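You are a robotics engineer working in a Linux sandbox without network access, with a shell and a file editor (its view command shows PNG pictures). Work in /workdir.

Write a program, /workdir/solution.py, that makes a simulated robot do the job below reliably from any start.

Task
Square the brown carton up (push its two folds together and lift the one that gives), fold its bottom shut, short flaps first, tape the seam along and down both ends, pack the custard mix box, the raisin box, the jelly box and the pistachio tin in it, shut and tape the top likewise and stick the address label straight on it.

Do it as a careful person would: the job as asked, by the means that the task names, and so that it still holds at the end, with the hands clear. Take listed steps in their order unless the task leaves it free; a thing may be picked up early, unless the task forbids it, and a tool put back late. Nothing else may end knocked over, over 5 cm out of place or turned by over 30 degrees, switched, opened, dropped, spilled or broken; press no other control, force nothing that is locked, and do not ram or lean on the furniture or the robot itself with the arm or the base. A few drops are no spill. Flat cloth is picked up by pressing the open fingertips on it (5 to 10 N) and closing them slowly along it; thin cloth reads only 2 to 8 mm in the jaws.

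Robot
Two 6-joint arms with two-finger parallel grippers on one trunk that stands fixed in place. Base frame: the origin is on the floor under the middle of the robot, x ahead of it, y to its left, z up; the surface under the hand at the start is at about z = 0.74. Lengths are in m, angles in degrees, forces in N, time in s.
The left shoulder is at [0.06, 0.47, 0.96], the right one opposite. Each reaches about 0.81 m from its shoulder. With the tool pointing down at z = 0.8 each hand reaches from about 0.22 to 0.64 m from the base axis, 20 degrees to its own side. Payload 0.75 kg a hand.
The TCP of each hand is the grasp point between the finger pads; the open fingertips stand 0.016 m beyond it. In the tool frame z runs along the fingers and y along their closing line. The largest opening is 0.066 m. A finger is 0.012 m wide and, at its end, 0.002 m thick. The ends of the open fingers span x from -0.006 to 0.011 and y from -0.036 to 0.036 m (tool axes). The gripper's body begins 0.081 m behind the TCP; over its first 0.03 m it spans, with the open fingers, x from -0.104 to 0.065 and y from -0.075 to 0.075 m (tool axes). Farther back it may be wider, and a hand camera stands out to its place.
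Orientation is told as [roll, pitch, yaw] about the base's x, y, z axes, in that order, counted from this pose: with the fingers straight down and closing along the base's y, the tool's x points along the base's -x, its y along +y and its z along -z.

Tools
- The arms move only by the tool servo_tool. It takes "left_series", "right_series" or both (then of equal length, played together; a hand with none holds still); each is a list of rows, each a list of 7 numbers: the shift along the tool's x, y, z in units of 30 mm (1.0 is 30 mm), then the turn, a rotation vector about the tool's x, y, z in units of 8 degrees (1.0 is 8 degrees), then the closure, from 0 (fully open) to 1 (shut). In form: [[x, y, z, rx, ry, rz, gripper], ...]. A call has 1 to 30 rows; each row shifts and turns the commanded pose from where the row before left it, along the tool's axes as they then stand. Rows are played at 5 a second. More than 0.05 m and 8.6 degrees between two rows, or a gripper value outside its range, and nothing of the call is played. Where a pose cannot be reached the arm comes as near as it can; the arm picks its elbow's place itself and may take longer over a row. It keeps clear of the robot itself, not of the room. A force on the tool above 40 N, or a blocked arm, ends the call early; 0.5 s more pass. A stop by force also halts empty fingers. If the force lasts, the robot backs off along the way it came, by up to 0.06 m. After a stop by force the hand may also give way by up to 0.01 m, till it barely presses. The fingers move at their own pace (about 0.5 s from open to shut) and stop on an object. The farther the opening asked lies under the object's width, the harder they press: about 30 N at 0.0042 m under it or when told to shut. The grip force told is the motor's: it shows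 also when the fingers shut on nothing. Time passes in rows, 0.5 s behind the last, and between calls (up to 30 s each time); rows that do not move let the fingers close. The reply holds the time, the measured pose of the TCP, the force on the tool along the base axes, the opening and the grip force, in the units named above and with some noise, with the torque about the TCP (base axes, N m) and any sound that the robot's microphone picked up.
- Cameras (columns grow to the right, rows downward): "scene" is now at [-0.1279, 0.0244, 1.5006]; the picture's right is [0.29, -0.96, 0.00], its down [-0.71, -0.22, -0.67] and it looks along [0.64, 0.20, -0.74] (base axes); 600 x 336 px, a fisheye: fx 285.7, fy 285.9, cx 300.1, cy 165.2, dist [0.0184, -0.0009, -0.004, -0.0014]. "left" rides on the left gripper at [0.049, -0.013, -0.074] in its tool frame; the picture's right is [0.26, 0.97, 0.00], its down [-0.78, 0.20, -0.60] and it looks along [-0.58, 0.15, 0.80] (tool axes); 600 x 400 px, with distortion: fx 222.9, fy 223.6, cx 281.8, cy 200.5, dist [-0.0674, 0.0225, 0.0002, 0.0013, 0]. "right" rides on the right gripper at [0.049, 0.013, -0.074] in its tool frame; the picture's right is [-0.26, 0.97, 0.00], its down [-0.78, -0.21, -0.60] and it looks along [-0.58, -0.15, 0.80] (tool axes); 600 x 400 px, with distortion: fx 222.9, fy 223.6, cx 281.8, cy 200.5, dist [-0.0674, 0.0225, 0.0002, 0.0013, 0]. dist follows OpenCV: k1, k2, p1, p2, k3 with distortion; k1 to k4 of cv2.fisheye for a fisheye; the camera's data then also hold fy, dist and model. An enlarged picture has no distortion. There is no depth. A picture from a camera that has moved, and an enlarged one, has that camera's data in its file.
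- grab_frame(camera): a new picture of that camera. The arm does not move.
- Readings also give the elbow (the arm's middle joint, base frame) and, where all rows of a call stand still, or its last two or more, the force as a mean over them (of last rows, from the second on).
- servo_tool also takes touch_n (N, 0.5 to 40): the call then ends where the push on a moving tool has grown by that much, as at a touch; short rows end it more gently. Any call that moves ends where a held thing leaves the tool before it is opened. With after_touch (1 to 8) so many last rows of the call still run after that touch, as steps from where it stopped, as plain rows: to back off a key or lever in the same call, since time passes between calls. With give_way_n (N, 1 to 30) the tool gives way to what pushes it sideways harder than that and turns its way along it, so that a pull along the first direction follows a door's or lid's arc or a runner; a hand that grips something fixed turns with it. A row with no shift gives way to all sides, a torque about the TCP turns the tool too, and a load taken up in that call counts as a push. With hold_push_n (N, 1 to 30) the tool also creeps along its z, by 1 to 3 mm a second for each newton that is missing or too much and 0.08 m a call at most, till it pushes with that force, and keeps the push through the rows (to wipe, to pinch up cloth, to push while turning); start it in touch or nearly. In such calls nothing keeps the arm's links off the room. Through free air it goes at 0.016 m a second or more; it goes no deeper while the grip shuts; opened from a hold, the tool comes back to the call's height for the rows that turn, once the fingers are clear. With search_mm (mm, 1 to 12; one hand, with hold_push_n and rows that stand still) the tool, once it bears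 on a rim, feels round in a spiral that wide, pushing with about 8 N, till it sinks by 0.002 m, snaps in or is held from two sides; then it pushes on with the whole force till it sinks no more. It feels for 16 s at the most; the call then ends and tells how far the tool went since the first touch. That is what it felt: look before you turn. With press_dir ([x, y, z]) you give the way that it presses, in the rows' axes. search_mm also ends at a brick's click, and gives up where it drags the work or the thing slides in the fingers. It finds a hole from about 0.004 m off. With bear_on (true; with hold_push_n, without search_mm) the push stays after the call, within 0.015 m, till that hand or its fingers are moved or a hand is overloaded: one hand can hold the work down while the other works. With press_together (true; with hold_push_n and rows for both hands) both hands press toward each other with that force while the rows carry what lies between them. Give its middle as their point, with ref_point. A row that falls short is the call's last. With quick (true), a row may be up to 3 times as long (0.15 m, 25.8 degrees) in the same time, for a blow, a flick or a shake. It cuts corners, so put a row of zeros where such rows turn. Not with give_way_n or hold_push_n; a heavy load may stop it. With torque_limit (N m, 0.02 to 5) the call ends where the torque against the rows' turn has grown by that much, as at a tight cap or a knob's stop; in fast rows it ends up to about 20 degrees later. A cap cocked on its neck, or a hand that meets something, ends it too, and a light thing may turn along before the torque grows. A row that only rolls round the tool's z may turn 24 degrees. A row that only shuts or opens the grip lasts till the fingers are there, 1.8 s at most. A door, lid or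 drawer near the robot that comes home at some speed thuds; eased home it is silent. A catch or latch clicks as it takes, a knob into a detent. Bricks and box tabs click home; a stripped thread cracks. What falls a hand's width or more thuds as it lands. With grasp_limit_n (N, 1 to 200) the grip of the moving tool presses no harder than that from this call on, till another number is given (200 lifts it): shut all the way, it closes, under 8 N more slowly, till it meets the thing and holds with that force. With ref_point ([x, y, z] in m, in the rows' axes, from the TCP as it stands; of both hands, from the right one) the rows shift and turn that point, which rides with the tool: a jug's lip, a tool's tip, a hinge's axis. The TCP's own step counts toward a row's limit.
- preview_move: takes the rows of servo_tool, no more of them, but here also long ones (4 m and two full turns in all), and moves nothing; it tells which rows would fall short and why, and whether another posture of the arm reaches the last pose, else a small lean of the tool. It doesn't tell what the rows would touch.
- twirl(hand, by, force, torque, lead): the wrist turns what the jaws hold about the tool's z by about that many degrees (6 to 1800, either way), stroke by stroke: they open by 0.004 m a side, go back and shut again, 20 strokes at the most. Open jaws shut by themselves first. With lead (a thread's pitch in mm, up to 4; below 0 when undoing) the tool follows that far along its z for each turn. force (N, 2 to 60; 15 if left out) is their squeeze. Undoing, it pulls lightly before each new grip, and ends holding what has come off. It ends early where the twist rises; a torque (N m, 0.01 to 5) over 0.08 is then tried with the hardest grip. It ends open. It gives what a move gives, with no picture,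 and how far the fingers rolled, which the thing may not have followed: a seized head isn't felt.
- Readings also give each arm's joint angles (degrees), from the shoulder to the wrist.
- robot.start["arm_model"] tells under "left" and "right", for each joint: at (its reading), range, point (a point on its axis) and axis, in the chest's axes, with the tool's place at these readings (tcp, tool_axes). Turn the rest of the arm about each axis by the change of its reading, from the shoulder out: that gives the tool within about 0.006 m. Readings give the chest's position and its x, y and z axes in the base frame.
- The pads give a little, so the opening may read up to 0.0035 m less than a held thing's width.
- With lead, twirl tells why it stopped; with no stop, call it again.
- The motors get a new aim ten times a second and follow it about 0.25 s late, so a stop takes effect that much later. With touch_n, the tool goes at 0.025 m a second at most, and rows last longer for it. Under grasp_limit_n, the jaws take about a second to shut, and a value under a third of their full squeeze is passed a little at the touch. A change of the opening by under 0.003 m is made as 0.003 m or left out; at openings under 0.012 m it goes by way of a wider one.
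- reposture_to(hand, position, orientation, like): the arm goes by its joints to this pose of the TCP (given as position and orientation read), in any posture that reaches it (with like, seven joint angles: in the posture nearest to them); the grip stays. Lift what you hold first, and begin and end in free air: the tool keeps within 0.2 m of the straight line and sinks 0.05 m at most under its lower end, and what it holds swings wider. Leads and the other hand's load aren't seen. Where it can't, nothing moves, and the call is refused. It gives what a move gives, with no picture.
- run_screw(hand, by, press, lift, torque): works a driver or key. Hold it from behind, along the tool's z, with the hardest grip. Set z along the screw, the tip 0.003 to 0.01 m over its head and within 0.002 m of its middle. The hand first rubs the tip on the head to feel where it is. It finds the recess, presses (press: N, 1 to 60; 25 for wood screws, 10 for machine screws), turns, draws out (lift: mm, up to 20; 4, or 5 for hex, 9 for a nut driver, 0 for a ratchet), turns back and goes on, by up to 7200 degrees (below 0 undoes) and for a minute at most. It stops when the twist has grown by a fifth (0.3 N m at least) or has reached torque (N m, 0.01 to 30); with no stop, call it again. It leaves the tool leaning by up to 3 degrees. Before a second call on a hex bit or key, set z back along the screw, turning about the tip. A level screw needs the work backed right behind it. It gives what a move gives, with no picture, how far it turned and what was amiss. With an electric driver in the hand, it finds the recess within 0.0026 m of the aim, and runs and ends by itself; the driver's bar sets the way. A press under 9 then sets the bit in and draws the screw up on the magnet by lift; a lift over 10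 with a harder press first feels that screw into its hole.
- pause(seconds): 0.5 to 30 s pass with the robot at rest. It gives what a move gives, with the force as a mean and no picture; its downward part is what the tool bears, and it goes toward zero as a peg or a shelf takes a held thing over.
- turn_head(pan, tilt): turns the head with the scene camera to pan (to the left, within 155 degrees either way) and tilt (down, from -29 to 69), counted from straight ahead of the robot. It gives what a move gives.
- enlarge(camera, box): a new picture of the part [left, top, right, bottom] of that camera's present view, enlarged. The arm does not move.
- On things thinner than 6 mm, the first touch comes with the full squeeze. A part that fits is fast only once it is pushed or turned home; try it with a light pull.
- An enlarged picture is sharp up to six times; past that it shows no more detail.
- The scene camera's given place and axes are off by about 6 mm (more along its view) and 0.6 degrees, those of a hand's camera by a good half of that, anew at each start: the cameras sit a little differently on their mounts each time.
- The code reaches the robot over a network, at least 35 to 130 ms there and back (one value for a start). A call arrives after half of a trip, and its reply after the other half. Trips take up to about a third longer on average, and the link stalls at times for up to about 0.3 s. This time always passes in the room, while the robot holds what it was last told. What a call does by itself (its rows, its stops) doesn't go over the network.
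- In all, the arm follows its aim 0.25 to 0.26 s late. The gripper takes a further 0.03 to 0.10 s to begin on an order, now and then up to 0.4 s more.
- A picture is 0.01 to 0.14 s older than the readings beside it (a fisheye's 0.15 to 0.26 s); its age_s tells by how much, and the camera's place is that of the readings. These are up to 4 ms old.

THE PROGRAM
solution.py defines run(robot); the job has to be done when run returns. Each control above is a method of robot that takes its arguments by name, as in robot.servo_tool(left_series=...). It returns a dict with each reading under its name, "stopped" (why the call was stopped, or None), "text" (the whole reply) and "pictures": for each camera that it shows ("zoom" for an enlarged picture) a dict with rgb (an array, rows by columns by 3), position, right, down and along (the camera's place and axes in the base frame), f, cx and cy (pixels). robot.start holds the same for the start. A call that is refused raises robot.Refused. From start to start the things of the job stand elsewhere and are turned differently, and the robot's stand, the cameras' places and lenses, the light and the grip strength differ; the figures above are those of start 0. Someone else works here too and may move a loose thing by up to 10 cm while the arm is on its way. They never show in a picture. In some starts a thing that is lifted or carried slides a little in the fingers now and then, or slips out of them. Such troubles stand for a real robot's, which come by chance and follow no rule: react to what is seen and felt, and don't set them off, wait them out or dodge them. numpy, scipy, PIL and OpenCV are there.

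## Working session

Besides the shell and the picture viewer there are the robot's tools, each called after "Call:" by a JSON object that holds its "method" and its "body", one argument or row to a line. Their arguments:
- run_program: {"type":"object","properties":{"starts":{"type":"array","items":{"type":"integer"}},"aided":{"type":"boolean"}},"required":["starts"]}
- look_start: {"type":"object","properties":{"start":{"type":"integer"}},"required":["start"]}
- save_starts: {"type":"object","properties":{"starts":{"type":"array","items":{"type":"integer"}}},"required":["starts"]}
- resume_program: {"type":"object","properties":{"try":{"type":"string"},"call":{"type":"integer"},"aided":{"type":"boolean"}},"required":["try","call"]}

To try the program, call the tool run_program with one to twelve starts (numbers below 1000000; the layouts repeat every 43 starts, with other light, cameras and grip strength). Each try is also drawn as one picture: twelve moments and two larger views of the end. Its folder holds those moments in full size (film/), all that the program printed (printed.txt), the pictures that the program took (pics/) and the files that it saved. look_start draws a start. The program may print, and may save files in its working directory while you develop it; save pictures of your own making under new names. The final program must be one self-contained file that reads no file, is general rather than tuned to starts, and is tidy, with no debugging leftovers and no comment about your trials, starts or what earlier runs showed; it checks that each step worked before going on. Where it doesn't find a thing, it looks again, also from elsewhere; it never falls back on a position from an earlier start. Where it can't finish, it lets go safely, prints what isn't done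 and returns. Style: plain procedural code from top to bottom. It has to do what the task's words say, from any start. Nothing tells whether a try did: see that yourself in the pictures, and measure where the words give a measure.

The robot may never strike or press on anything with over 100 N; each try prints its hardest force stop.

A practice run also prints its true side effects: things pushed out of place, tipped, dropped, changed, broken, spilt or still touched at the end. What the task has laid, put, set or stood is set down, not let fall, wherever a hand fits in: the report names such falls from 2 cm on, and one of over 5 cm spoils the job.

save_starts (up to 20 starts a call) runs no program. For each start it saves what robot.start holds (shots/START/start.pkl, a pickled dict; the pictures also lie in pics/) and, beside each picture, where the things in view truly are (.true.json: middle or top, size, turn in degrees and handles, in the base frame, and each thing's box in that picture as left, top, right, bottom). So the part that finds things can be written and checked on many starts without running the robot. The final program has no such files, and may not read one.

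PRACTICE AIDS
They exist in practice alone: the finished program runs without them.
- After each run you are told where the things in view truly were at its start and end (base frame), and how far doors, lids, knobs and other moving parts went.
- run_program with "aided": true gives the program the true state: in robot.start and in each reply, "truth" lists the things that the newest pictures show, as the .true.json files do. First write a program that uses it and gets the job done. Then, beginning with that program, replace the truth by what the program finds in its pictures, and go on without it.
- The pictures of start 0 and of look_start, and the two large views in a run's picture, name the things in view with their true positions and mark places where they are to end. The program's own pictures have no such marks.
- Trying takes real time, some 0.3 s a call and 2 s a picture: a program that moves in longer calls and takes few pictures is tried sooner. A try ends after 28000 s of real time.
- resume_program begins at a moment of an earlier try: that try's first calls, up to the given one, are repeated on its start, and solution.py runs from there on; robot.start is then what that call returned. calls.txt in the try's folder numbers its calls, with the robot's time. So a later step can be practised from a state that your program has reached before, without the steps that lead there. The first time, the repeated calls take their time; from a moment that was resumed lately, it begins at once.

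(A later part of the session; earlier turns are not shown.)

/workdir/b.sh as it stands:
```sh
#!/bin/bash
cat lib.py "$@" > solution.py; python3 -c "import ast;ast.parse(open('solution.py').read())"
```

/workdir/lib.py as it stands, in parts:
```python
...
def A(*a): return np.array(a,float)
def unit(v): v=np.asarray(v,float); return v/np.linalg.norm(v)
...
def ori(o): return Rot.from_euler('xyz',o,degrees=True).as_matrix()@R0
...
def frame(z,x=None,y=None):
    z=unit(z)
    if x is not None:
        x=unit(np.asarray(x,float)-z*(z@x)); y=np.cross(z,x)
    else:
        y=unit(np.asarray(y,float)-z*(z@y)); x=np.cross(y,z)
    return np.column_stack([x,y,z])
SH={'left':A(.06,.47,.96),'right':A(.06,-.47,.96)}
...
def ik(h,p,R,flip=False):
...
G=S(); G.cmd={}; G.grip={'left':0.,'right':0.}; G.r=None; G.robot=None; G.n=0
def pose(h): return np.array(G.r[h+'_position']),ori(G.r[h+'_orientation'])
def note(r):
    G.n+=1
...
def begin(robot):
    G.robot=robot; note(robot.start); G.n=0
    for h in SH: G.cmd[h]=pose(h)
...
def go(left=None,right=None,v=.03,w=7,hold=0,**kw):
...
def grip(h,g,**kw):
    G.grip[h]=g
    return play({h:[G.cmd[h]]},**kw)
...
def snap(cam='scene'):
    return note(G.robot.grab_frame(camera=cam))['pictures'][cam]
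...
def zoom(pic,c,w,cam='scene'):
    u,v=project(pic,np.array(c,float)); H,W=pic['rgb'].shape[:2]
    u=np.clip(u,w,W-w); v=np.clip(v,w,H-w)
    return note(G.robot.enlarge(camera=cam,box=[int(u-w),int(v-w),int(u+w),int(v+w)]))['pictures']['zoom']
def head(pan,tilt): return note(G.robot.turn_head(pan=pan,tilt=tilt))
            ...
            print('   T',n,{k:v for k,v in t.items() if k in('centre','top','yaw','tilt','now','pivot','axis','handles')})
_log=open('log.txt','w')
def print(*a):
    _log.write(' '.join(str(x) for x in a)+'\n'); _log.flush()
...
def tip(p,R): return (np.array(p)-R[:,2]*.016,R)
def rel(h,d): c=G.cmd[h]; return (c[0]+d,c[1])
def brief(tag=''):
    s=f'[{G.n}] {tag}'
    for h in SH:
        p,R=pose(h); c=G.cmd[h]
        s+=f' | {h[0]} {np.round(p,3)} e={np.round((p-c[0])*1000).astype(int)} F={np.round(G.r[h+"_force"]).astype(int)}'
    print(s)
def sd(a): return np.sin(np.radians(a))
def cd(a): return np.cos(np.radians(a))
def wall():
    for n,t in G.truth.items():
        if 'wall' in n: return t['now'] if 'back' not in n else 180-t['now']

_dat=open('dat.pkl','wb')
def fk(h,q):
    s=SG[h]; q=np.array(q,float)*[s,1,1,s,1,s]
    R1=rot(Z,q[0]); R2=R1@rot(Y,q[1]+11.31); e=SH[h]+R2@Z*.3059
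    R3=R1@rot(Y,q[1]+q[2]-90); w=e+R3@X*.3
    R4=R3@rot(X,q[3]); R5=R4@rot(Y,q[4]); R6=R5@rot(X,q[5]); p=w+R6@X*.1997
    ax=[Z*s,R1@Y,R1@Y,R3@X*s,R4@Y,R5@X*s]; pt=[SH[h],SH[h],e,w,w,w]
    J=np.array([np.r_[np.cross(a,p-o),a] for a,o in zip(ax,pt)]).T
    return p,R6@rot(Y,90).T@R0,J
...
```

Call:
{"method": "run_program", "body": {
  "starts": [19]
}}

```text
start 19: the program ran to its end; ended at 80 s after 38 calls; force stops 8, the hardest at 58 N; side effects: none; picture: runs/007_start19/film.png
truly, at the start (base frame, m): brown carton middle [0.397, -0.025, 0.742], turned -90.0 degrees; custard mix box middle [0.288, 0.195, 0.771], turned -87.0 degrees; brown carton inside top [0.35, -0.025, 0.818], turned -90.0 degrees; raisin box middle [0.398, 0.19, 0.765], turned -87.0 degrees; jelly box middle [0.398, 0.31, 0.764], turned -3.0 degrees; pistachio tin middle [0.288, 0.32, 0.771], turned -90.0 degrees; address label middle [0.572, 0.2, 0.815], turned -90.0 degrees; brown carton left bottom flap middle [0.31, 0.005, 0.748], turned to 0.0 degrees (shut 90.0, open 0.0); brown carton front bottom flap middle [0.306, -0.025, 0.742], turned to 0.0 degrees (shut 90.0, open 0.0); brown carton left wall middle [0.397, 0.005, 0.748], turned to 2.0 degrees (shut 90.0, open 0.0); brown carton back bottom flap middle [0.306, -0.175, 0.751], turned to 0.0 degrees (shut 90.0, open 0.0); brown carton back wall middle [0.397, -0.175, 0.751], turned to 178.0 degrees (shut 90.0, open 0.0); brown carton left top flap middle [0.485, 0.005, 0.748], turned to 0.0 degrees (shut 90.0, open 0.0); brown carton front top flap middle [0.489, -0.025, 0.742], turned to 0.0 degrees (shut 90.0, open 0.0); brown carton back top flap middle [0.489, -0.175, 0.751], turned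 to 0.0 degrees (shut 90.0, open 0.0); goods board middle [0.348, 0.25, 0.745], turned -90.0 degrees
truly, at the end (base frame, m): brown carton middle [0.397, -0.025, 0.742], turned -90.0 degrees; custard mix box middle [0.288, 0.195, 0.771], turned -87.0 degrees; brown carton inside top [0.35, -0.025, 0.818], turned -90.0 degrees; raisin box middle [0.398, 0.19, 0.765], turned -87.0 degrees; jelly box middle [0.398, 0.31, 0.764], turned -3.0 degrees; pistachio tin middle [0.288, 0.32, 0.771], turned -90.0 degrees; address label middle [0.572, 0.2, 0.815], turned -90.0 degrees; brown carton back bottom flap middle [0.306, -0.175, 0.751], turned to 0.0 degrees (shut 90.0, open 0.0); brown carton back wall middle [0.397, -0.175, 0.751], turned to 178.0 degrees (shut 90.0, open 0.0); brown carton front bottom flap middle [0.306, -0.025, 0.742], turned to 0.0 degrees (shut 90.0, open 0.0); brown carton left bottom flap middle [0.31, 0.005, 0.748], turned to 0.0 degrees (shut 90.0, open 0.0); brown carton back top flap middle [0.489, -0.175, 0.751], turned to 0.0 degrees (shut 90.0, open 0.0); brown carton left wall middle [0.397, 0.005, 0.748], turned to 2.0 degrees (shut 90.0, open 0.0); label feeder middle [0.598, 0.2, 0.777], turned -90.0 degrees; goods board middle [0.348, 0.25, 0.745], turned -90.0 degrees; brown carton front top flap middle [0.489, -0.025, 0.742], turned to 0.0 degrees (shut 90.0, open 0.0)
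truly, parts that move: brown carton left bottom flap turns from 90 (shut) to 0 (open) degrees: 0 at the start, 0 to 0 on the way, 0 at the end; brown carton front bottom flap turns from 90 (shut) to 0 (open) degrees: 0 at the start, 0 to 0 on the way, 0 at the end; brown carton left wall turns from 90 (shut) to 0 (open) degrees: 2 at the start, 2 to 2 on the way, 2 at the end; brown carton back bottom flap turns from 90 (shut) to 0 (open) degrees: 0 at the start, 0 to 0 on the way, 0 at the end; brown carton back wall turns from 90 (shut) to 0 (open) degrees: 178 at the start, 178 to 178 on the way, 178 at the end; brown carton left top flap turns from 90 (shut) to 0 (open) degrees: 0 at the start, 0 to 0 on the way, 0 at the end; brown carton front top flap turns from 90 (shut) to 0 (open) degrees: 0 at the start, 0 to 0 on the way, 0 at the end; brown carton back top flap turns from 90 (shut) to 0 (open) degrees: 0 at the start, 0 to 0 on the way, 0 at the end
```

```bash
cd /workdir; head -14 runs/007_start19/log.txt; cat > dl.py <<'E'
import os,sys,pickle,glob
src=open('/workdir/lib.py').read().replace("_log=open('log.txt','w')","_log=sys.stdout").replace("_dat=open('dat.pkl','wb')","")
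exec(src)
def last(k=-1): return sorted(glob.glob('/workdir/runs/*'),key=lambda s:int(os.path.basename(s).split('_')[0]))[k]
def load(run):
    f=open(run+'/dat.pkl','rb'); o=[]
    while True:
        try: o.append(pickle.load(f))
        except EOFError: return o
E
python3 - <<'E'
from dl import *
import matplotlib
E
python3 - <<'E'
from dl import *
D=load(last())
rowsx=[]
for n,cmd,r in D:
    if r['stopped']: continue
    for h in SH:
        q=np.delete(r[h+'_joint angles'],2); 
        qm=ik(h,np.array(r[h+'_position']),ori(r[h+'_orientation']),q[4]<0)
        qc=ik(h,*cmd[h],q[4]<0)
        if qc is None: continue
        p,R,J=fk(h,qm)
        tau=J.T@np.r_[r[h+'_force'],r[h+'_torque']]
        rowsx.append(np.r_[n,np.radians(qm-qc),tau])
a=np.array(rowsx)
for j in range(6):
    e,t=a[:,1+j],a[:,7+j]
    k=np.polyfit(e,t,1); print(j,'k',k.round(2),'res',np.std(t-np.polyval(k,e)).round(3),'range',t.min().round(2),t.max().round(2),'free: |e|deg',np.degrees(np.abs(e[-24:])).mean().round(2),np.degrees(np.abs(e[-24:])).max().round(2),'mean',np.degrees(e[-24:]).mean().round(2),'|tau|',np.abs(t[-24:]).mean().round(2))
E
```

```text
STOP 3 stopped in row 10 (right hand): the force on the tool passed its limit at 50 N (the readin
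[3]  | l [0.36  0.112 0.754] e=[0 0 0] F=[1 1 2] | r [ 0.302 -0.363  0.756] e=[0 0 0] F=[0 0 3]
STOP 4 stopped in row 5 (right hand): the force on the tool passed its limit at 56 N (the reading
[4]  | l [0.362 0.111 0.755] e=[0 0 0] F=[1 0 4] | r [ 0.302 -0.364  0.755] e=[0 0 0] F=[-2 -2 10]
STOP 5 stopped in row 4 (right hand): the force on the tool passed its limit at 56 N (the reading
[5]  | l [0.363 0.11  0.754] e=[0 0 0] F=[0 0 4] | r [ 0.302 -0.364  0.755] e=[0 0 0] F=[-2 -1  9]
STOP 6 stopped in row 4 (right hand): the force on the tool passed its limit at 46 N (the reading
[6]  | l [0.364 0.11  0.754] e=[0 0 0] F=[ 0 -1  5] | r [ 0.302 -0.364  0.755] e=[0 0 0] F=[-3 -2 10]
STOP 7 stopped in row 5 (right hand): the force on the tool passed its limit at 49 N (the reading
[7]  | l [0.365 0.109 0.754] e=[0 0 0] F=[-1  1  5] | r [ 0.301 -0.364  0.755] e=[0 0 0] F=[-1  0  8]
STOP 8 stopped in row 4 (right hand): the force on the tool passed its limit at 53 N (the reading
[8]  | l [0.365 0.108 0.754] e=[0 0 0] F=[-1  2  5] | r [ 0.301 -0.364  0.755] e=[0 0 0] F=[0 0 6]
STOP 9 stopped in row 5 (right hand): the force on the tool passed its limit at 49 N (the reading
[9]  | l [0.367 0.106 0.755] e=[0 0 0] F=[0 1 4] | r [ 0.302 -0.364  0.754] e=[0 0 0] F=[-2 -2 10]
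0 k [ 0.83 -0.02] res 0.318 range -0.75 0.91 free: |e|deg 4.8 11.37 mean 0.66 |tau| 0.18
1 k [-0.09  0.13] res 0.531 range -1.5 1.16 free: |e|deg 3.0 11.65 mean 0.88 |tau| 0.28
2 k [-0.14  0.04] res 1.101 range -1.7 1.78 free: |e|deg 10.5 28.42 mean -9.64 |tau| 1.21
3 k [-0.01  0.02] res 0.128 range -0.4 0.29 free: |e|deg 9.06 21.56 mean 2.99 |tau| 0.1
4 k [-0.4   0.02] res 0.673 range -1.36 1.11 free: |e|deg 9.77 26.74 mean 6.85 |tau| 0.77
5 k [-0.01  0.  ] res 0.027 range -0.1 0.05 free: |e|deg 11.49 54.11 mean -6.53 |tau| 0.02Traceback (most recent call last):
  File "<stdin>", line 2, in <module>
ModuleNotFoundError: No module named 'matplotlib'
```

```bash
cd /workdir; tail -n +15 runs/007_start19/log.txt | head -30; python3 - <<'E'
from dl import *
D=load(last())
print(D[1][2]['text'][-900:]); print(D[1][2]['stopped'])
E
python3 -c "
import pickle
from dl import *
for n,c,r in load(last())[-3:]: print(r['stopped'], [l for l in r['text'].split('\n') if ':' not in l or 'short' in l])"
```

```text
STOP 10 stopped in row 4 (right hand): the force on the tool passed its limit at 58 N (the reading
[10]  | l [0.367 0.106 0.754] e=[0 0 0] F=[-2  2  6] | r [ 0.302 -0.364  0.755] e=[0 0 0] F=[-1 -2  8]
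[11]  | l [0.36  0.113 0.778] e=[ 0  1 -7] F=[ 4 -3 -4] | r [ 0.3   -0.37   0.779] e=[ 0 -1 -4] F=[ 3  0 -4]
[15]  | l [0.503 0.373 0.806] e=[ 3 -2 61] F=[0 0 2] | r [ 0.344 -0.331  0.826] e=[ 1 -1 72] F=[0 0 2]
[16]  | l [0.503 0.374 0.797] e=[ 3 -2 61] F=[1 1 1] | r [ 0.344 -0.332  0.822] e=[ 1 -2 78] F=[-1 -1  0]
[17]  | l [0.503 0.373 0.788] e=[ 3 -2 62] F=[0 0 2] | r [ 0.343 -0.333  0.818] e=[ 0 -3 84] F=[-2 -1  1]
[18]  | l [0.51  0.373 0.784] e=[ 0 -2 58] F=[-5  2  0] | r [ 0.351 -0.334  0.817] e=[-1 -4 82] F=[-2 -1  2]
[19]  | l [0.489 0.376 0.774] e=[-1  1 49] F=[ 6 -3 -3] | r [ 0.335 -0.333  0.816] e=[ 3 -3 82] F=[ 4  2 -3]
[20]  | l [0.498 0.388 0.778] e=[-2 -2 52] F=[-2  0  0] | r [ 0.344 -0.319  0.818] e=[ 1 -4 83] F=[-2 -2  0]
[21]  | l [0.499 0.36  0.784] e=[-1  0 59] F=[-4  2  1] | r [ 0.344 -0.348  0.815] e=[ 1 -3 80] F=[ 2  2 -2]
[22]  | l [0.5   0.374 0.789] e=[-1 -2 48] F=[ 5 -2 -3] | r [ 0.342 -0.335  0.827] e=[-1 -5 78] F=[ 0  0 -3]
[23]  | l [0.495 0.375 0.83 ] e=[-5  0 45] F=[ 0  0 -3] | r [ 0.342 -0.335  0.872] e=[-1 -5 78] F=[ 1  1 -4]
[25]  | l [0.371 0.219 0.989] e=[ 1  1 54] F=[ 5 -1  1] | r [ 0.37  -0.219  1.085] e=[ 5 -1 79] F=[-4 -1 -2]
[26]  | l [0.397 0.187 1.091] e=[-3  2 59] F=[-6  2 -3] | r [ 0.328 -0.26   1.019] e=[ 6  1 85] F=[0 0 1]
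[27]  | l [0.379 0.217 1.112] e=[ 13 -17  42] F=[-2  1 -1] | r [ 0.368 -0.264  1.021] e=[-8  1 72] F=[4 3 2]
[28]  | l [0.36  0.281 1.079] e=[ 12 -24  18] F=[ 5 -1  1] | r [ 0.357 -0.266  1.059] e=[-6  7 74] F=[4 2 1]
[29]  | l [0.304 0.268 1.069] e=[ 12 -28  29] F=[0 0 2] | r [ 0.326 -0.293  1.077] e=[-1  6 84] F=[4 3 1]
[30]  | l [0.343 0.154 1.001] e=[  6 -54  58] F=[-2  3 -1] | r [ 0.29  -0.19   1.049] e=[-18  -2  68] F=[-3 -5 -2]
[31]  | l [0.352 0.269 1.019] e=[ 10 -45  19] F=[ 4 -2  0] | r [ 0.407 -0.234  1.106] e=[-6 21 70] F=[-4 -3 -3]
[32]  | l [0.346 0.252 1.06 ] e=[  8 -31  31] F=[-3  3 -2] | r [ 0.389 -0.184  0.992] e=[-21   1  60] F=[-4 -3  0]
[33]  | l [0.312 0.289 1.072] e=[ 11 -27  18] F=[ 3 -3  1] | r [ 0.375 -0.186  1.022] e=[-17   5  55] F=[5 5 1]
[34]  | l [0.302 0.266 1.063] e=[ 16 -16  47] F=[1 0 2] | r [ 0.376 -0.206  1.079] e=[-10  42  19] F=[-5 -6 -4]
[35]  | l [0.342 0.229 1.113] e=[ 14 -11  48] F=[-2  2 -2] | r [ 0.413 -0.218  0.958] e=[ 9 70 11] F=[5 4 0]
[36]  | l [0.414 0.253 1.026] e=[21 -5 56] F=[-3  2 -1] | r [ 0.411 -0.203  1.028] e=[-3 65 21] F=[-6 -3 -2]
[37]  | l [0.358 0.298 0.983] e=[21 -9 47] F=[ 5 -3  1] | r [ 0.298 -0.262  0.949] e=[17  7  8] F=[3 2 0]
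[38]  | l [0.429 0.196 1.107] e=[17 -2 56] F=[-4  2 -2] | r [ 0.31  -0.171  1.061] e=[-38  13  22] F=[-2 -3 -3]
t_position: [0.3624, 0.1106, 0.7906]
left_orientation: [-26.8, -0.3, -0.1]
left_force: [1.2, -0.9, 2.9]
left_mean force: [0.81, -0.71, 1.24]
left_torque: [0.02, 0.12, -0.13]
left_finger_gap: 0.0
left_finger_force: 25.5
left_joint angles: [41.7, 30.0, 0.0, 107.5, 41.4, 30.4, 7.4]
left_elbow: [0.2101, 0.3359, 1.19]
right_position: [0.3027, -0.3647, 0.7867]
right_orientation: [36.1, -0.7, 0.0]
right_force: [0.6, -0.4, 3.0]
right_mean force: [0.69, -0.77, 1.82]
right_torque: [0.11, 0.04, 0.1]
right_finger_gap: 0.0
right_finger_force: 26.0
right_joint angles: [-2.9, 16.4, 0.0, 144.3, 63.9, 41.0, -60.8]
right_elbow: [0.202, -0.4771, 1.2309]
left joints allow a turn about the tool's z of: [180.0, -170.0]
right joints allow a turn about the tool's z of: [230.0, -110.0]
chest position: [-0.0, 0.0, 0.9601]
chest axes: [[1.0, 0.0, 0.0], [0.0, 1.0, 0.0], [0.0, 0.0, 1.0]]
head pan, tilt: [33.3, 57.5]
None
None []
None []
None []
```

```bash
cd /workdir; python3 - <<'E'
from dl import *
D=load(last())
for n,c,r in D:
    if n in (3,11,12,13,14,15):
        print(n,r['time_s'],r['stopped'],c['left'][0],r['left_position'],c['right'][0],r['right_position'],r['right_joint angles'])
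        print([ (k,v) for k,v in r.items() if not k.startswith(('left_','right_','chest','head','text','time','stopped','left joints','right joints'))])
        print([l for l in r['text'].split('\n') if not l.startswith(('left_','right_','chest','head','time','left joints','right joints'))])
E
```

```text
3 7.6 stopped in row 10 (right hand): the force on the tool passed its limit at 50 N (the readings are from after the stop); the commanded pose is now the measured one [0.36   0.1122 0.7443] [0.3603, 0.1122, 0.7545] [ 0.3    -0.3692  0.7431] [0.3016, -0.3634, 0.7555] [-3.2, 24.4, 0.0, 143.8, 73.0, 39.0, -73.0]
[('stops so far', '1, the hardest at 50 N')]
['stops so far: 1, the hardest at 50 N', 'stopped in row 10 (right hand): the force on the tool passed its limit at 50 N (the readings are from after the stop); the commanded pose is now the measured one']
11 20.0 None [0.36   0.1122 0.7843] [0.3601, 0.1131, 0.7777] [ 0.3    -0.3692  0.7831] [0.2999, -0.37, 0.7793] [-3.4, 17.4, 0.0, 144.5, 63.5, 39.6, -60.6]
[('stops so far', '8, the hardest at 58 N')]
['stops so far: 8, the hardest at 58 N']
12 21.8 None [0.36   0.1122 0.9543] [0.3575, 0.1149, 0.9414] [ 0.3    -0.3692  0.9531] [0.2954, -0.37, 0.946] [-3.4, -15.0, 0.0, 136.2, 38.3, 66.9, -20.9]
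[('stops so far', '8, the hardest at 58 N')]
['stops so far: 8, the hardest at 58 N']
13 25.1 None [0.5    0.3754 0.9553] [0.4986, 0.3745, 0.9538] [ 0.3428 -0.33    0.9643] [0.3396, -0.3326, 0.9619] [36.2, -18.5, 0.0, 132.8, -22.1, 45.8, 139.0]
[('stops so far', '8, the hardest at 58 N')]
['stops so far: 8, the hardest at 58 N']
14 26.7 None [0.5    0.3754 0.7853] [0.5034, 0.3731, 0.8167] [ 0.3428 -0.33    0.7943] [0.344, -0.3298, 0.8308] [36.2, 2.3, 0.0, 143.7, -54.2, 19.7, 175.1]
[('right hand out of reach, approached as far as the arm can', 'row 5 (row 5: joint 6 at its end (1 is at the shoulder); short by 0.006 m and 0.0 degrees)'), ('stops so far', '8, the hardest at 58 N')]
['right hand out of reach, approached as far as the arm can: row 5 (row 5: joint 6 at its end (1 is at the shoulder); short by 0.006 m and 0.0 degrees)', 'stops so far: 8, the hardest at 58 N']
15 27.7 None [0.5    0.3754 0.7453] [0.5033, 0.3731, 0.8065] [ 0.3428 -0.33    0.7543] [0.3439, -0.3311, 0.8261] [35.9, 3.3, 0.0, 143.7, -55.0, 19.1, 175.1]
[('right hand out of reach, approached as far as the arm can', 'row 2 (row 2: joint 6 at its end (1 is at the shoulder); short by 0.007 m and 0.0 degrees)'), ('stops so far', '8, the hardest at 58 N')]
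['right hand out of reach, approached as far as the arm can: row 2 (row 2: joint 6 at its end (1 is at the shoulder); short by 0.007 m and 0.0 degrees)', 'stops so far: 8, the hardest at 58 N']
```

```bash
cd /workdir; python3 - <<'E'
s=open('lib.py').read()
s=s.replace("""        if r['stopped']:
            print('STOP',G.n,r['stopped'][:90])
""","""        short=[(k,v) for k,v in r.items() if 'out of reach' in k]
        if short: print('SHORT',G.n,short); raise RuntimeError('short')
        if r['stopped']:
            print('STOP',G.n,r['stopped'][:60] if G.seen else r['stopped']); G.seen=True
""")
s=s.replace("G.n=0\ndef pose","G.n=0; G.seen=False\ndef pose")
open('lib.py','w').write(s)
E
cat > e2.py <<'E'
def run(robot):
    begin(robot)
    head(-8,55)
    G.grip['right']=1;G.grip['left']=1
    first=True
    for al,ar in ((22,22),(14,14),(30,30)):
        w=G.truth['brown carton back wall']; ax=-unit(w['axis']*A(1,1,0)); u=np.cross(Z,ax)
        fr=A(*w['pivot']); fr[2]=.74; fl=fr+u*.36; piv=fr+u*.15
        RL=frame(-u*sd(al)-Z*cd(al),x=-ax); RR=frame(u*sd(ar)-Z*cd(ar),x=-ax)
        if first: go(left=tip(fl+u*.015+Z*.2,RL),right=tip(fr-u*.015+Z*.2,RR))
        go(left=tip(fl+u*.015+Z*.03,RL),right=tip(fr-u*.015+Z*.03,RR),hold=1)
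        go(left=tip(fl+u*.015-Z*.03,RL),v=.003,touch_n=4)
        go(right=tip(fr-u*.015-Z*.03,RR),v=.003,touch_n=4); brief('touched')
        if first: p=snap()
        first=False
        ref={'left':pose('left')[0]+Z*.0015,'right':pose('right')[0]+Z*.003}
        for i in range(16):
            s=.012 if i==0 else .004
            T={}
            for h,sg in (('left',-1),('right',1)):
                e=ref[h]-pose(h)[0]; e-=u*(e@u)
                T[h]=rel(h,u*s*sg+e*.8+(Z*.0012-ax*.002)*(i>0))
            go(**T,v=.005,hold=2); brief(f'{al} {wall()}')
            if wall()>5 or G.r['stopped'] or np.linalg.norm(G.r['left_force'])>34: break
        zoom(p,fr,25); zoom(p,fl,25)
        if wall()>5: break
        go(left=(ref['left']+Z*.01,RL),right=(ref['right']+Z*.01,RR),v=.01)
        go(left=rel('left',Z*.03),right=rel('right',Z*.03))
E
./b.sh e2.py
```

```text
(no output)
```

Call:
{"method": "run_program", "body": {
  "starts": [19],
  "aided": true
}}

```text
start 19: the program ran to its end; ended at 93 s after 66 calls; force stops 0; side effects: none; picture: runs/008_start19/film.png
truly, at the start (base frame, m): brown carton middle [0.397, -0.025, 0.742], turned -90.0 degrees; custard mix box middle [0.288, 0.195, 0.771], turned -87.0 degrees; brown carton inside top [0.35, -0.025, 0.818], turned -90.0 degrees; raisin box middle [0.398, 0.19, 0.765], turned -87.0 degrees; jelly box middle [0.398, 0.31, 0.764], turned -3.0 degrees; pistachio tin middle [0.288, 0.32, 0.771], turned -90.0 degrees; address label middle [0.572, 0.2, 0.815], turned -90.0 degrees; brown carton left bottom flap middle [0.31, 0.005, 0.748], turned to 0.0 degrees (shut 90.0, open 0.0); brown carton front bottom flap middle [0.306, -0.025, 0.742], turned to 0.0 degrees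 (shut 90.0, open 0.0); brown carton left wall middle [0.397, 0.005, 0.748], turned to 2.0 degrees (shut 90.0, open 0.0); brown carton back bottom flap middle [0.306, -0.175, 0.751], turned to 0.0 degrees (shut 90.0, open 0.0); brown carton back wall middle [0.397, -0.175, 0.751], turned to 178.0 degrees (shut 90.0, open 0.0); brown carton left top flap middle [0.485, 0.005, 0.748], turned to 0.0 degrees (shut 90.0, open 0.0); brown carton front top flap middle [0.489, -0.025, 0.742], turned to 0.0 degrees (shut 90.0, open 0.0); brown carton back top flap middle [0.489, -0.175, 0.751], turned to 0.0 degrees (shut 90.0, open 0.0); goods board middle [0.348, 0.25, 0.745], turned -90.0 degrees
truly, at the end (base frame, m): brown carton middle [0.41, -0.031, 0.742], turned -91.0 degrees; custard mix box middle [0.288, 0.195, 0.771], turned -87.0 degrees; brown carton inside top [0.363, -0.03, 0.818], turned -91.0 degrees; raisin box middle [0.398, 0.19, 0.765], turned -87.0 degrees; jelly box middle [0.398, 0.31, 0.764], turned -3.0 degrees; pistachio tin middle [0.288, 0.32, 0.771], turned -90.0 degrees; address label middle [0.572, 0.2, 0.815], turned -90.0 degrees; brown carton right wall middle [0.409, -0.211, 0.744], turned to 2.0 degrees (shut 90.0, open 0.0); brown carton left wall middle [0.411, -0.001, 0.748], turned to 2.0 degrees (shut 90.0, open 0.0); brown carton back wall middle [0.409, -0.181, 0.751], turned to 178.0 degrees (shut 90.0, open 0.0); brown carton right bottom flap middle [0.321, -0.21, 0.744], turned to -0.0 degrees (shut 90.0, open 0.0); brown carton left bottom flap middle [0.323, 0.0, 0.748], turned to 0.0 degrees (shut 90.0, open 0.0); brown carton left top flap middle [0.498, -0.001, 0.748], turned to 0.0 degrees (shut 90.0, open 0.0);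 brown carton back bottom flap middle [0.318, -0.18, 0.751], turned to 0.0 degrees (shut 90.0, open 0.0); red tape gun middle [0.468, -0.44, 0.769], turned 10.0 degrees; brown carton back top flap middle [0.5, -0.182, 0.751], turned to 0.0 degrees (shut 90.0, open 0.0)
truly, parts that move: brown carton left bottom flap turns from 90 (shut) to 0 (open) degrees: 0 at the start, 0 to 0 on the way, 0 at the end; brown carton front bottom flap turns from 90 (shut) to 0 (open) degrees: 0 at the start, 0 to 0 on the way, 0 at the end; brown carton left wall turns from 90 (shut) to 0 (open) degrees: 2 at the start, 2 to 3 on the way, 2 at the end; brown carton back bottom flap turns from 90 (shut) to 0 (open) degrees: 0 at the start, 0 to 0 on the way, 0 at the end; brown carton back wall turns from 90 (shut) to 0 (open) degrees: 178 at the start, 177 to 178 on the way, 178 at the end; brown carton left top flap turns from 90 (shut) to 0 (open) degrees: 0 at the start, 0 to 0 on the way, 0 at the end; brown carton front top flap turns from 90 (shut) to 0 (open) degrees: 0 at the start, 0 to 0 on the way, 0 at the end; brown carton back top flap turns from 90 (shut) to 0 (open) degrees: 0 at the start, 0 to 0 on the way, 0 at the end
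```

```bash
cd /workdir; cat > fitk.py <<'E'
from dl import *
rowsx=[]
for n,cmd,r in load(last()):
    if r['stopped']: continue
    for h in SH:
        q=np.delete(r[h+'_joint angles'],2); 
        qm=ik(h,np.array(r[h+'_position']),ori(r[h+'_orientation']),q[4]<0)
        qc=ik(h,*cmd[h],q[4]<0)
        if qc is None: continue
        p,R,J=fk(h,qm)
        tau=J.T@np.r_[r[h+'_force'],r[h+'_torque']]
        rowsx.append(np.r_[n,np.radians(qm-qc),tau])
a=np.array(rowsx)
for j in range(6):
    e,t=a[:,1+j],a[:,7+j]
    k=np.polyfit(e,t,1); print(j,'k',k.round(2),'res',np.std(t-np.polyval(k,e)).round(3),'range',t.min().round(2),t.max().round(2))
E
python3 fitk.py; R=$(ls -d runs/* | sort -V | tail -1); head -1 $R/log.txt; grep -v STOP $R/log.txt | awk 'NR%2==1'
```

```text
0 k [68.21 -0.07] res 0.37 range -8.56 0.74
1 k [76.63 -0.12] res 0.963 range -3.08 2.51
2 k [204.63   0.71] res 0.951 range -1.48 5.01
3 k [49.72 -0.11] res 0.276 range -2.46 0.15
4 k [125.38  -0.14] res 0.749 range -3.1 3.48
5 k [ 4.98 -0.01] res 0.054 range -0.28 0.09
STOP 4 stopped in row 13 (left hand): the force on the tool changed by as much as was asked; the commanded pose now lies on the row's line, as far along as the tool got
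[5] touched | l [0.398 0.101 0.755] e=[0 0 0] F=[0 0 0] | r [ 0.399 -0.297  0.755] e=[0 0 0] F=[-1  0  5]
[8] 22 2.0 | l [0.397 0.088 0.758] e=[2 3 2] F=[-4  5  2] | r [ 0.398 -0.284  0.757] e=[-2 -3 -4] F=[-3 -2 -2]
[10] 22 2.0 | l [0.399 0.088 0.758] e=[ 8 11  1] F=[-4  9  2] | r [ 0.397 -0.284  0.757] e=[ -1 -11  -8] F=[ 1 -6 -3]
[12] 22 2.0 | l [0.4   0.088 0.758] e=[15 18  0] F=[-3 11  5] | r [ 0.398 -0.284  0.758] e=[  1 -19 -10] F=[  2 -10  -4]
[14] 22 2.0 | l [0.4   0.088 0.757] e=[23 26 -1] F=[-2 15  7] | r [ 0.399 -0.284  0.759] e=[  5 -27 -10] F=[  0 -14  -3]
[16] 22 2.0 | l [0.4   0.088 0.757] e=[30 35 -3] F=[-1 20 10] | r [ 0.402 -0.284  0.759] e=[ 12 -35 -11] F=[  2 -18  -4]
[18] 22 2.0 | l [0.4   0.088 0.757] e=[38 42 -4] F=[-4 24 11] | r [ 0.401 -0.285  0.759] e=[ 19 -44 -12] F=[  6 -22  -5]
[20] 22 2.0 | l [0.401 0.087 0.758] e=[0 0 0] F=[0 0 1] | r [ 0.399 -0.285  0.758] e=[0 0 0] F=[ 1 -1  0]
[28] 14 2.0 | l [0.401 0.089 0.76 ] e=[1 1 3] F=[-4  4  2] | r [ 0.397 -0.288  0.757] e=[-2 -1  0] F=[-2  0  0]
[30] 14 2.0 | l [0.4   0.085 0.758] e=[3 5 3] F=[-5  6  1] | r [ 0.398 -0.285  0.758] e=[-2 -5 -2] F=[-2 -4  0]
[32] 14 2.0 | l [0.402 0.085 0.758] e=[ 9 13  2] F=[-6 12  6] | r [ 0.4   -0.286  0.759] e=[  1 -14  -3] F=[-3 -8  0]
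[34] 14 2.0 | l [0.402 0.085 0.758] e=[16 20  2] F=[-6 16  7] | r [ 0.4   -0.286  0.76 ] e=[  6 -22  -3] F=[  1 -11  -1]
[36] 14 2.0 | l [0.402 0.084 0.758] e=[24 28  1] F=[-7 20 11] | r [ 0.401 -0.286  0.759] e=[ 12 -30  -3] F=[  2 -15  -2]
[38] 14 2.0 | l [0.403 0.084 0.758] e=[32 36  1] F=[-6 23 11] | r [ 0.4   -0.286  0.758] e=[ 17 -39  -5] F=[  4 -18   1]
[40] 14 2.0 | l [0.403 0.084 0.758] e=[41 44  0] F=[-4 24 11] | r [ 0.399 -0.286  0.758] e=[ 20 -47  -7] F=[  3 -22   0]
[48] touched | l [0.407 0.102 0.754] e=[0 0 0] F=[-2  2  2] | r [ 0.404 -0.303  0.754] e=[0 0 0] F=[-3 -2  6]
[50] 30 2.0 | l [0.404 0.087 0.758] e=[1 1 3] F=[-3  2  2] | r [ 0.402 -0.29   0.755] e=[-2 -2 -4] F=[-1  0 -2]
[52] 30 2.0 | l [0.407 0.085 0.756] e=[5 8 2] F=[-4  8  6] | r [ 0.404 -0.289  0.757] e=[ -1 -10  -8] F=[ 1 -5 -4]
[54] 30 2.0 | l [0.408 0.085 0.756] e=[12 15  1] F=[-3 11  6] | r [ 0.407 -0.289  0.758] e=[  6 -18  -8] F=[ 4 -9 -4]
[56] 30 2.0 | l [0.409 0.084 0.756] e=[19 22 -1] F=[-4 15 10] | r [ 0.405 -0.29   0.758] e=[ 11 -27  -9] F=[  4 -12  -5]
[58] 30 2.0 | l [0.409 0.084 0.756] e=[27 30 -2] F=[-2 19 12] | r [ 0.404 -0.29   0.758] e=[ 15 -35 -11] F=[  4 -17  -5]
[60] 30 3.0 | l [0.41  0.083 0.756] e=[37 37 -4] F=[ 0 22 12] | r [ 0.405 -0.291  0.758] e=[ 19 -44 -11] F=[  3 -22  -5]
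[62] 30 2.9 | l [0.41  0.083 0.757] e=[0 0 0] F=[-2  2  4] | r [ 0.406 -0.291  0.758] e=[0 0 0] F=[ 1 -1  0]
```

```bash
cd /workdir; grep STOP runs/008*/log.txt | cut -c1-100; python3 - <<'E'
from dl import *
for h in SH:
  for n,cmd,r in load(last()):
    if r['stopped'] or n not in (2,3,7,8,10,12,14,16,18,19,25,26,60): continue
    q=np.delete(r[h+'_joint angles'],2); 
    qm=ik(h,np.array(r[h+'_position']),ori(r[h+'_orientation']),q[4]<0)
    qc=ik(h,*cmd[h],q[4]<0)
    p,R,J=fk(h,qm)
    tau=J.T@np.r_[r.get(h+'_mean force',r[h+'_force']),r[h+'_torque']]
    print(h[0],n,np.round((qm-qc),2),np.round(tau,2))
E
```

```text
STOP 4 stopped in row 13 (left hand): the force on the tool changed by as much as was asked; the com
STOP 5 stopped in row 15 (right hand): the force on the tool change
STOP 20 stopped in row 4 (right hand): the arm was blocked (hand on 
STOP 26 stopped in row 14 (left hand): the force on the tool changed
STOP 27 stopped in row 14 (right hand): the force on the tool change
STOP 41 stopped in row 4 (right hand): the arm was blocked; the comm
STOP 47 stopped in row 14 (left hand): the force on the tool changed
STOP 48 stopped in row 14 (right hand): the force on the tool change
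STOP 62 stopped in row 4 (right hand): the arm was blocked (hand on 
l 2 [-0.01  0.04 -0.05 -0.37  0.43  0.56] [-0.19 -0.    0.66 -0.19  0.55 -0.01]
l 3 [-0.04 -0.58 -0.24 -0.29  0.22  0.46] [ 0.05 -0.66 -0.58  0.1  -0.03 -0.  ]
l 7 [-0.04 -0.38  0.26 -0.08 -0.17 -0.05] [ 0.3   0.23  1.53 -0.08  0.76  0.04]
l 8 [-0.32 -0.3   0.14 -0.28  0.16  0.03] [ 0.06  0.3   1.73 -0.2   0.91 -0.01]
l 10 [-1.4  -0.38  0.45 -0.46  0.3  -0.2 ] [-1.4   0.49  2.61 -0.55  1.08  0.05]
l 12 [-2.6  -0.32  0.46 -0.74  0.55 -0.23] [-2.8  -0.61  2.3  -0.79  1.11  0.01]
l 14 [-3.79 -0.29  0.6  -0.98  0.67 -0.44] [-4.53 -1.65  2.13 -1.19  1.13 -0.08]
l 16 [-4.99 -0.24  0.69 -1.33  0.89 -0.64] [-5.73 -2.3   2.93 -1.5   1.66 -0.09]
l 18 [-6.16 -0.21  0.83 -1.7   1.04 -0.95] [-6.93 -2.41  4.02 -1.88  2.17 -0.09]
l 19 [-6.75 -0.18  0.89 -1.83  1.18 -1.13] [-7.67 -1.74  4.26 -2.1   2.13 -0.12]
l 25 [-0.11 -0.49  0.5   0.13 -0.42 -0.18] [0.74 0.6  1.51 0.1  0.79 0.01]
l 60 [-5.74  0.12  0.27 -1.49  0.75 -0.79] [-7.3  -2.98  2.71 -1.46  0.57 -0.07]
r 2 [-0.13  0.73  0.04  0.55 -0.16 -0.33] [ 0.05  0.23 -0.73  0.1  -0.65 -0.01]
r 3 [ 0.08 -0.45 -0.14  1.19  0.24 -0.64] [-0.31 -0.85 -0.5   0.02  0.02 -0.01]
r 7 [-0.03  0.08  0.43  0.07  0.07 -0.4 ] [ 0.12  0.41  0.81 -0.13  0.35 -0.  ]
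r 8 [-0.23  0.33  0.38 -0.16 -0.29 -0.22] [-0.23  0.73  1.06 -0.19  0.14  0.04]
r 10 [-1.35  0.91  0.44 -0.54 -0.24 -0.42] [-1.66  1.65  1.25 -0.62 -0.42 -0.02]
r 12 [-2.44  1.03  0.65 -1.01 -0.33 -0.46] [-3.08  2.21  2.12 -1.04 -0.61 -0.  ]
r 14 [-3.7   1.06  0.67 -1.38 -0.19 -0.66] [-4.63  2.14  2.58 -1.47 -0.64 -0.05]
r 16 [-5.12  1.3   0.3  -1.54 -0.38 -1.04] [-6.49  1.91  1.82 -1.72 -1.48 -0.07]
r 18 [-6.48  1.49  0.05 -2.34 -0.42 -1.04] [-7.95  1.93  1.67 -2.13 -2.08 -0.21]
r 19 [-7.    1.45  0.32 -2.45 -0.66 -1.16] [-8.6   1.81  1.57 -2.29 -2.34 -0.28]
r 25 [-0.25 -0.45  0.43  0.34  0.14  0.03] [ 0.08 -0.08  0.83 -0.    0.6   0.04]
r 60 [-6.46  1.29  0.04 -2.1  -1.07 -0.78] [-7.92  1.98  1.7  -1.73 -3.   -0.09]
```

```bash
cd /workdir; cat >> lib.py <<'E'
KQ=A(68,150,200,50,90,10)
def load_ff(h,P,F,at=.016):
    """command that holds pose P while the tip pushes with F"""
    fl=G.r[h+'_joint angles'][5]<0
    q=ik(h,*P,fl); p,R,J=fk(h,q)
    tau=J.T@np.r_[F,np.cross(R[:,2]*at,F)]
    p1,R1,_=fk(h,q+np.degrees(tau/KQ))
    return p1,R1
E
cat > e2.py <<'E'
def run(robot):
    begin(robot)
    head(-8,55)
    G.grip['right']=1;G.grip['left']=1
    first=True
    for al,ar,hl,hr in ((30,35,1,7),(30,35,1,5),(30,35,1,9),(30,35,3,7)):
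        w=G.truth['brown carton back wall']; ax=-unit(w['axis']*A(1,1,0)); u=np.cross(Z,ax)
        fr=A(*w['pivot']); fr[2]=.74; fl=fr+u*.36; piv=fr+u*.15
        RL=frame(-u*sd(al)-Z*cd(al),x=-ax); RR=frame(u*sd(ar)-Z*cd(ar),x=-ax)
        if first: go(left=tip(fl+u*.015+Z*.2,RL),right=tip(fr-u*.015+Z*.2,RR))
        go(left=tip(fl+u*.015+Z*.02,RL),right=tip(fr-u*.015+Z*.02,RR),hold=1)
        go(left=tip(fl+u*.015-Z*.03,RL),v=.002,touch_n=3)
        go(right=tip(fr-u*.015-Z*.03,RR),v=.002,touch_n=3); brief('touched')
        if first: p=snap()
        first=False
        ref={'left':pose('left')[0]+Z*.001*hl,'right':pose('right')[0]+Z*.001*hr}
        off={h:np.zeros(3) for h in SH}
        for i,F in enumerate((0,0,0,3,6,9,12,15,18,21,24)):
            T={}
            for h,sg,R in (('left',-1,RL),('right',1,RR)):
                e=ref[h]-pose(h)[0]; e-=u*(e@u)
                if i: off[h]+=e*.8
                T[h]=load_ff(h,(ref[h]+off[h]+u*sg*min(.016,.008*i),R),u*sg*F)
            go(**T,v=.005,hold=2); brief(f'{hl} {hr} F{F} {wall()} dz {[round((pose(h)[0]-ref[h])[2]*1000,1) for h in SH]}')
            if wall()>4 or G.r['stopped']: break
        zoom(p,fr,25); zoom(p,fl,25)
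        go(left=(ref['left']+Z*.003,RL),right=(ref['right']+Z*.01,RR),v=.01)
        go(left=rel('left',Z*.03),right=rel('right',Z*.03)); brief(wall())
E
./b.sh e2.py
```

```text
(no output)
```

Call:
{"method": "run_program", "body": {
  "starts": [19],
  "aided": true
}}

```text
start 19: the program ran to its end; ended at 107 s after 75 calls; force stops 0; side effects: none; picture: runs/009_start19/film.png
truly, at the start (base frame, m): brown carton middle [0.397, -0.025, 0.742], turned -90.0 degrees; custard mix box middle [0.288, 0.195, 0.771], turned -87.0 degrees; brown carton inside top [0.35, -0.025, 0.818], turned -90.0 degrees; raisin box middle [0.398, 0.19, 0.765], turned -87.0 degrees; jelly box middle [0.398, 0.31, 0.764], turned -3.0 degrees; pistachio tin middle [0.288, 0.32, 0.771], turned -90.0 degrees; address label middle [0.572, 0.2, 0.815], turned -90.0 degrees; brown carton left bottom flap middle [0.31, 0.005, 0.748], turned to 0.0 degrees (shut 90.0, open 0.0); brown carton front bottom flap middle [0.306, -0.025, 0.742], turned to 0.0 degrees (shut 90.0, open 0.0); brown carton left wall middle [0.397, 0.005, 0.748], turned to 2.0 degrees (shut 90.0, open 0.0); brown carton back bottom flap middle [0.306, -0.175, 0.751], turned to 0.0 degrees (shut 90.0, open 0.0); brown carton back wall middle [0.397, -0.175, 0.751], turned to 178.0 degrees (shut 90.0, open 0.0); brown carton left top flap middle [0.485, 0.005, 0.748], turned to 0.0 degrees (shut 90.0, open 0.0); brown carton front top flap middle [0.489, -0.025, 0.742], turned to 0.0 degrees (shut 90.0, open 0.0); brown carton back top flap middle [0.489, -0.175, 0.751], turned to 0.0 degrees (shut 90.0, open 0.0); goods board middle [0.348, 0.25, 0.745], turned -90.0 degrees
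truly, at the end (base frame, m): brown carton middle [0.391, -0.05, 0.742], turned -98.0 degrees; custard mix box middle [0.288, 0.195, 0.771], turned -87.0 degrees; brown carton inside top [0.344, -0.043, 0.818], turned -98.0 degrees; raisin box middle [0.405, 0.216, 0.765], turned -95.0 degrees; jelly box middle [0.398, 0.31, 0.764], turned -3.0 degrees; pistachio tin middle [0.288, 0.32, 0.771], turned -90.0 degrees; address label middle [0.572, 0.2, 0.815], turned -90.0 degrees; brown carton left wall middle [0.395, -0.02, 0.748], turned to 2.0 degrees (shut 90.0, open 0.0); brown carton left bottom flap middle [0.308, -0.008, 0.748], turned to 0.0 degrees (shut 90.0, open 0.0); red tape gun middle [0.468, -0.44, 0.769], turned 10.0 degrees; brown carton left top flap middle [0.482, -0.031, 0.748], turned to 0.0 degrees (shut 90.0, open 0.0); brown carton front bottom flap middle [0.3, -0.038, 0.742], turned to 0.1 degrees (shut 90.0, open 0.0); brown carton front top flap middle [0.481, -0.062, 0.742], turned to 0.0 degrees (shut 90.0, open 0.0); brown carton right top flap middle [0.454, -0.24, 0.744], turned to -0.0 degrees (shut 90.0, open 0.0); brown carton right wall middle [0.367, -0.228, 0.744], turned to 2.0 degrees (shut 90.0, open 0.0); brown carton back top flap middle [0.462, -0.21, 0.751], turned to 0.0 degrees (shut 90.0, open 0.0)
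truly, parts that move: brown carton left bottom flap turns from 90 (shut) to 0 (open) degrees: 0 at the start, 0 to 0 on the way, 0 at the end; brown carton front bottom flap turns from 90 (shut) to 0 (open) degrees: 0 at the start, 0 to 0.1 on the way, 0.1 at the end; brown carton left wall turns from 90 (shut) to 0 (open) degrees: 2 at the start, 2 to 2 on the way, 2 at the end; brown carton back bottom flap turns from 90 (shut) to 0 (open) degrees: 0 at the start, 0 to 0 on the way, 0 at the end; brown carton back wall turns from 90 (shut) to 0 (open) degrees: 178 at the start, 178 to 178 on the way, 178 at the end; brown carton left top flap turns from 90 (shut) to 0 (open) degrees: 0 at the start, 0 to 0 on the way, 0 at the end; brown carton front top flap turns from 90 (shut) to 0 (open) degrees: 0 at the start, 0 to 0 on the way, 0 at the end; brown carton back top flap turns from 90 (shut) to 0 (open) degrees: 0 at the start, 0 to 0 on the way, 0 at the end
```

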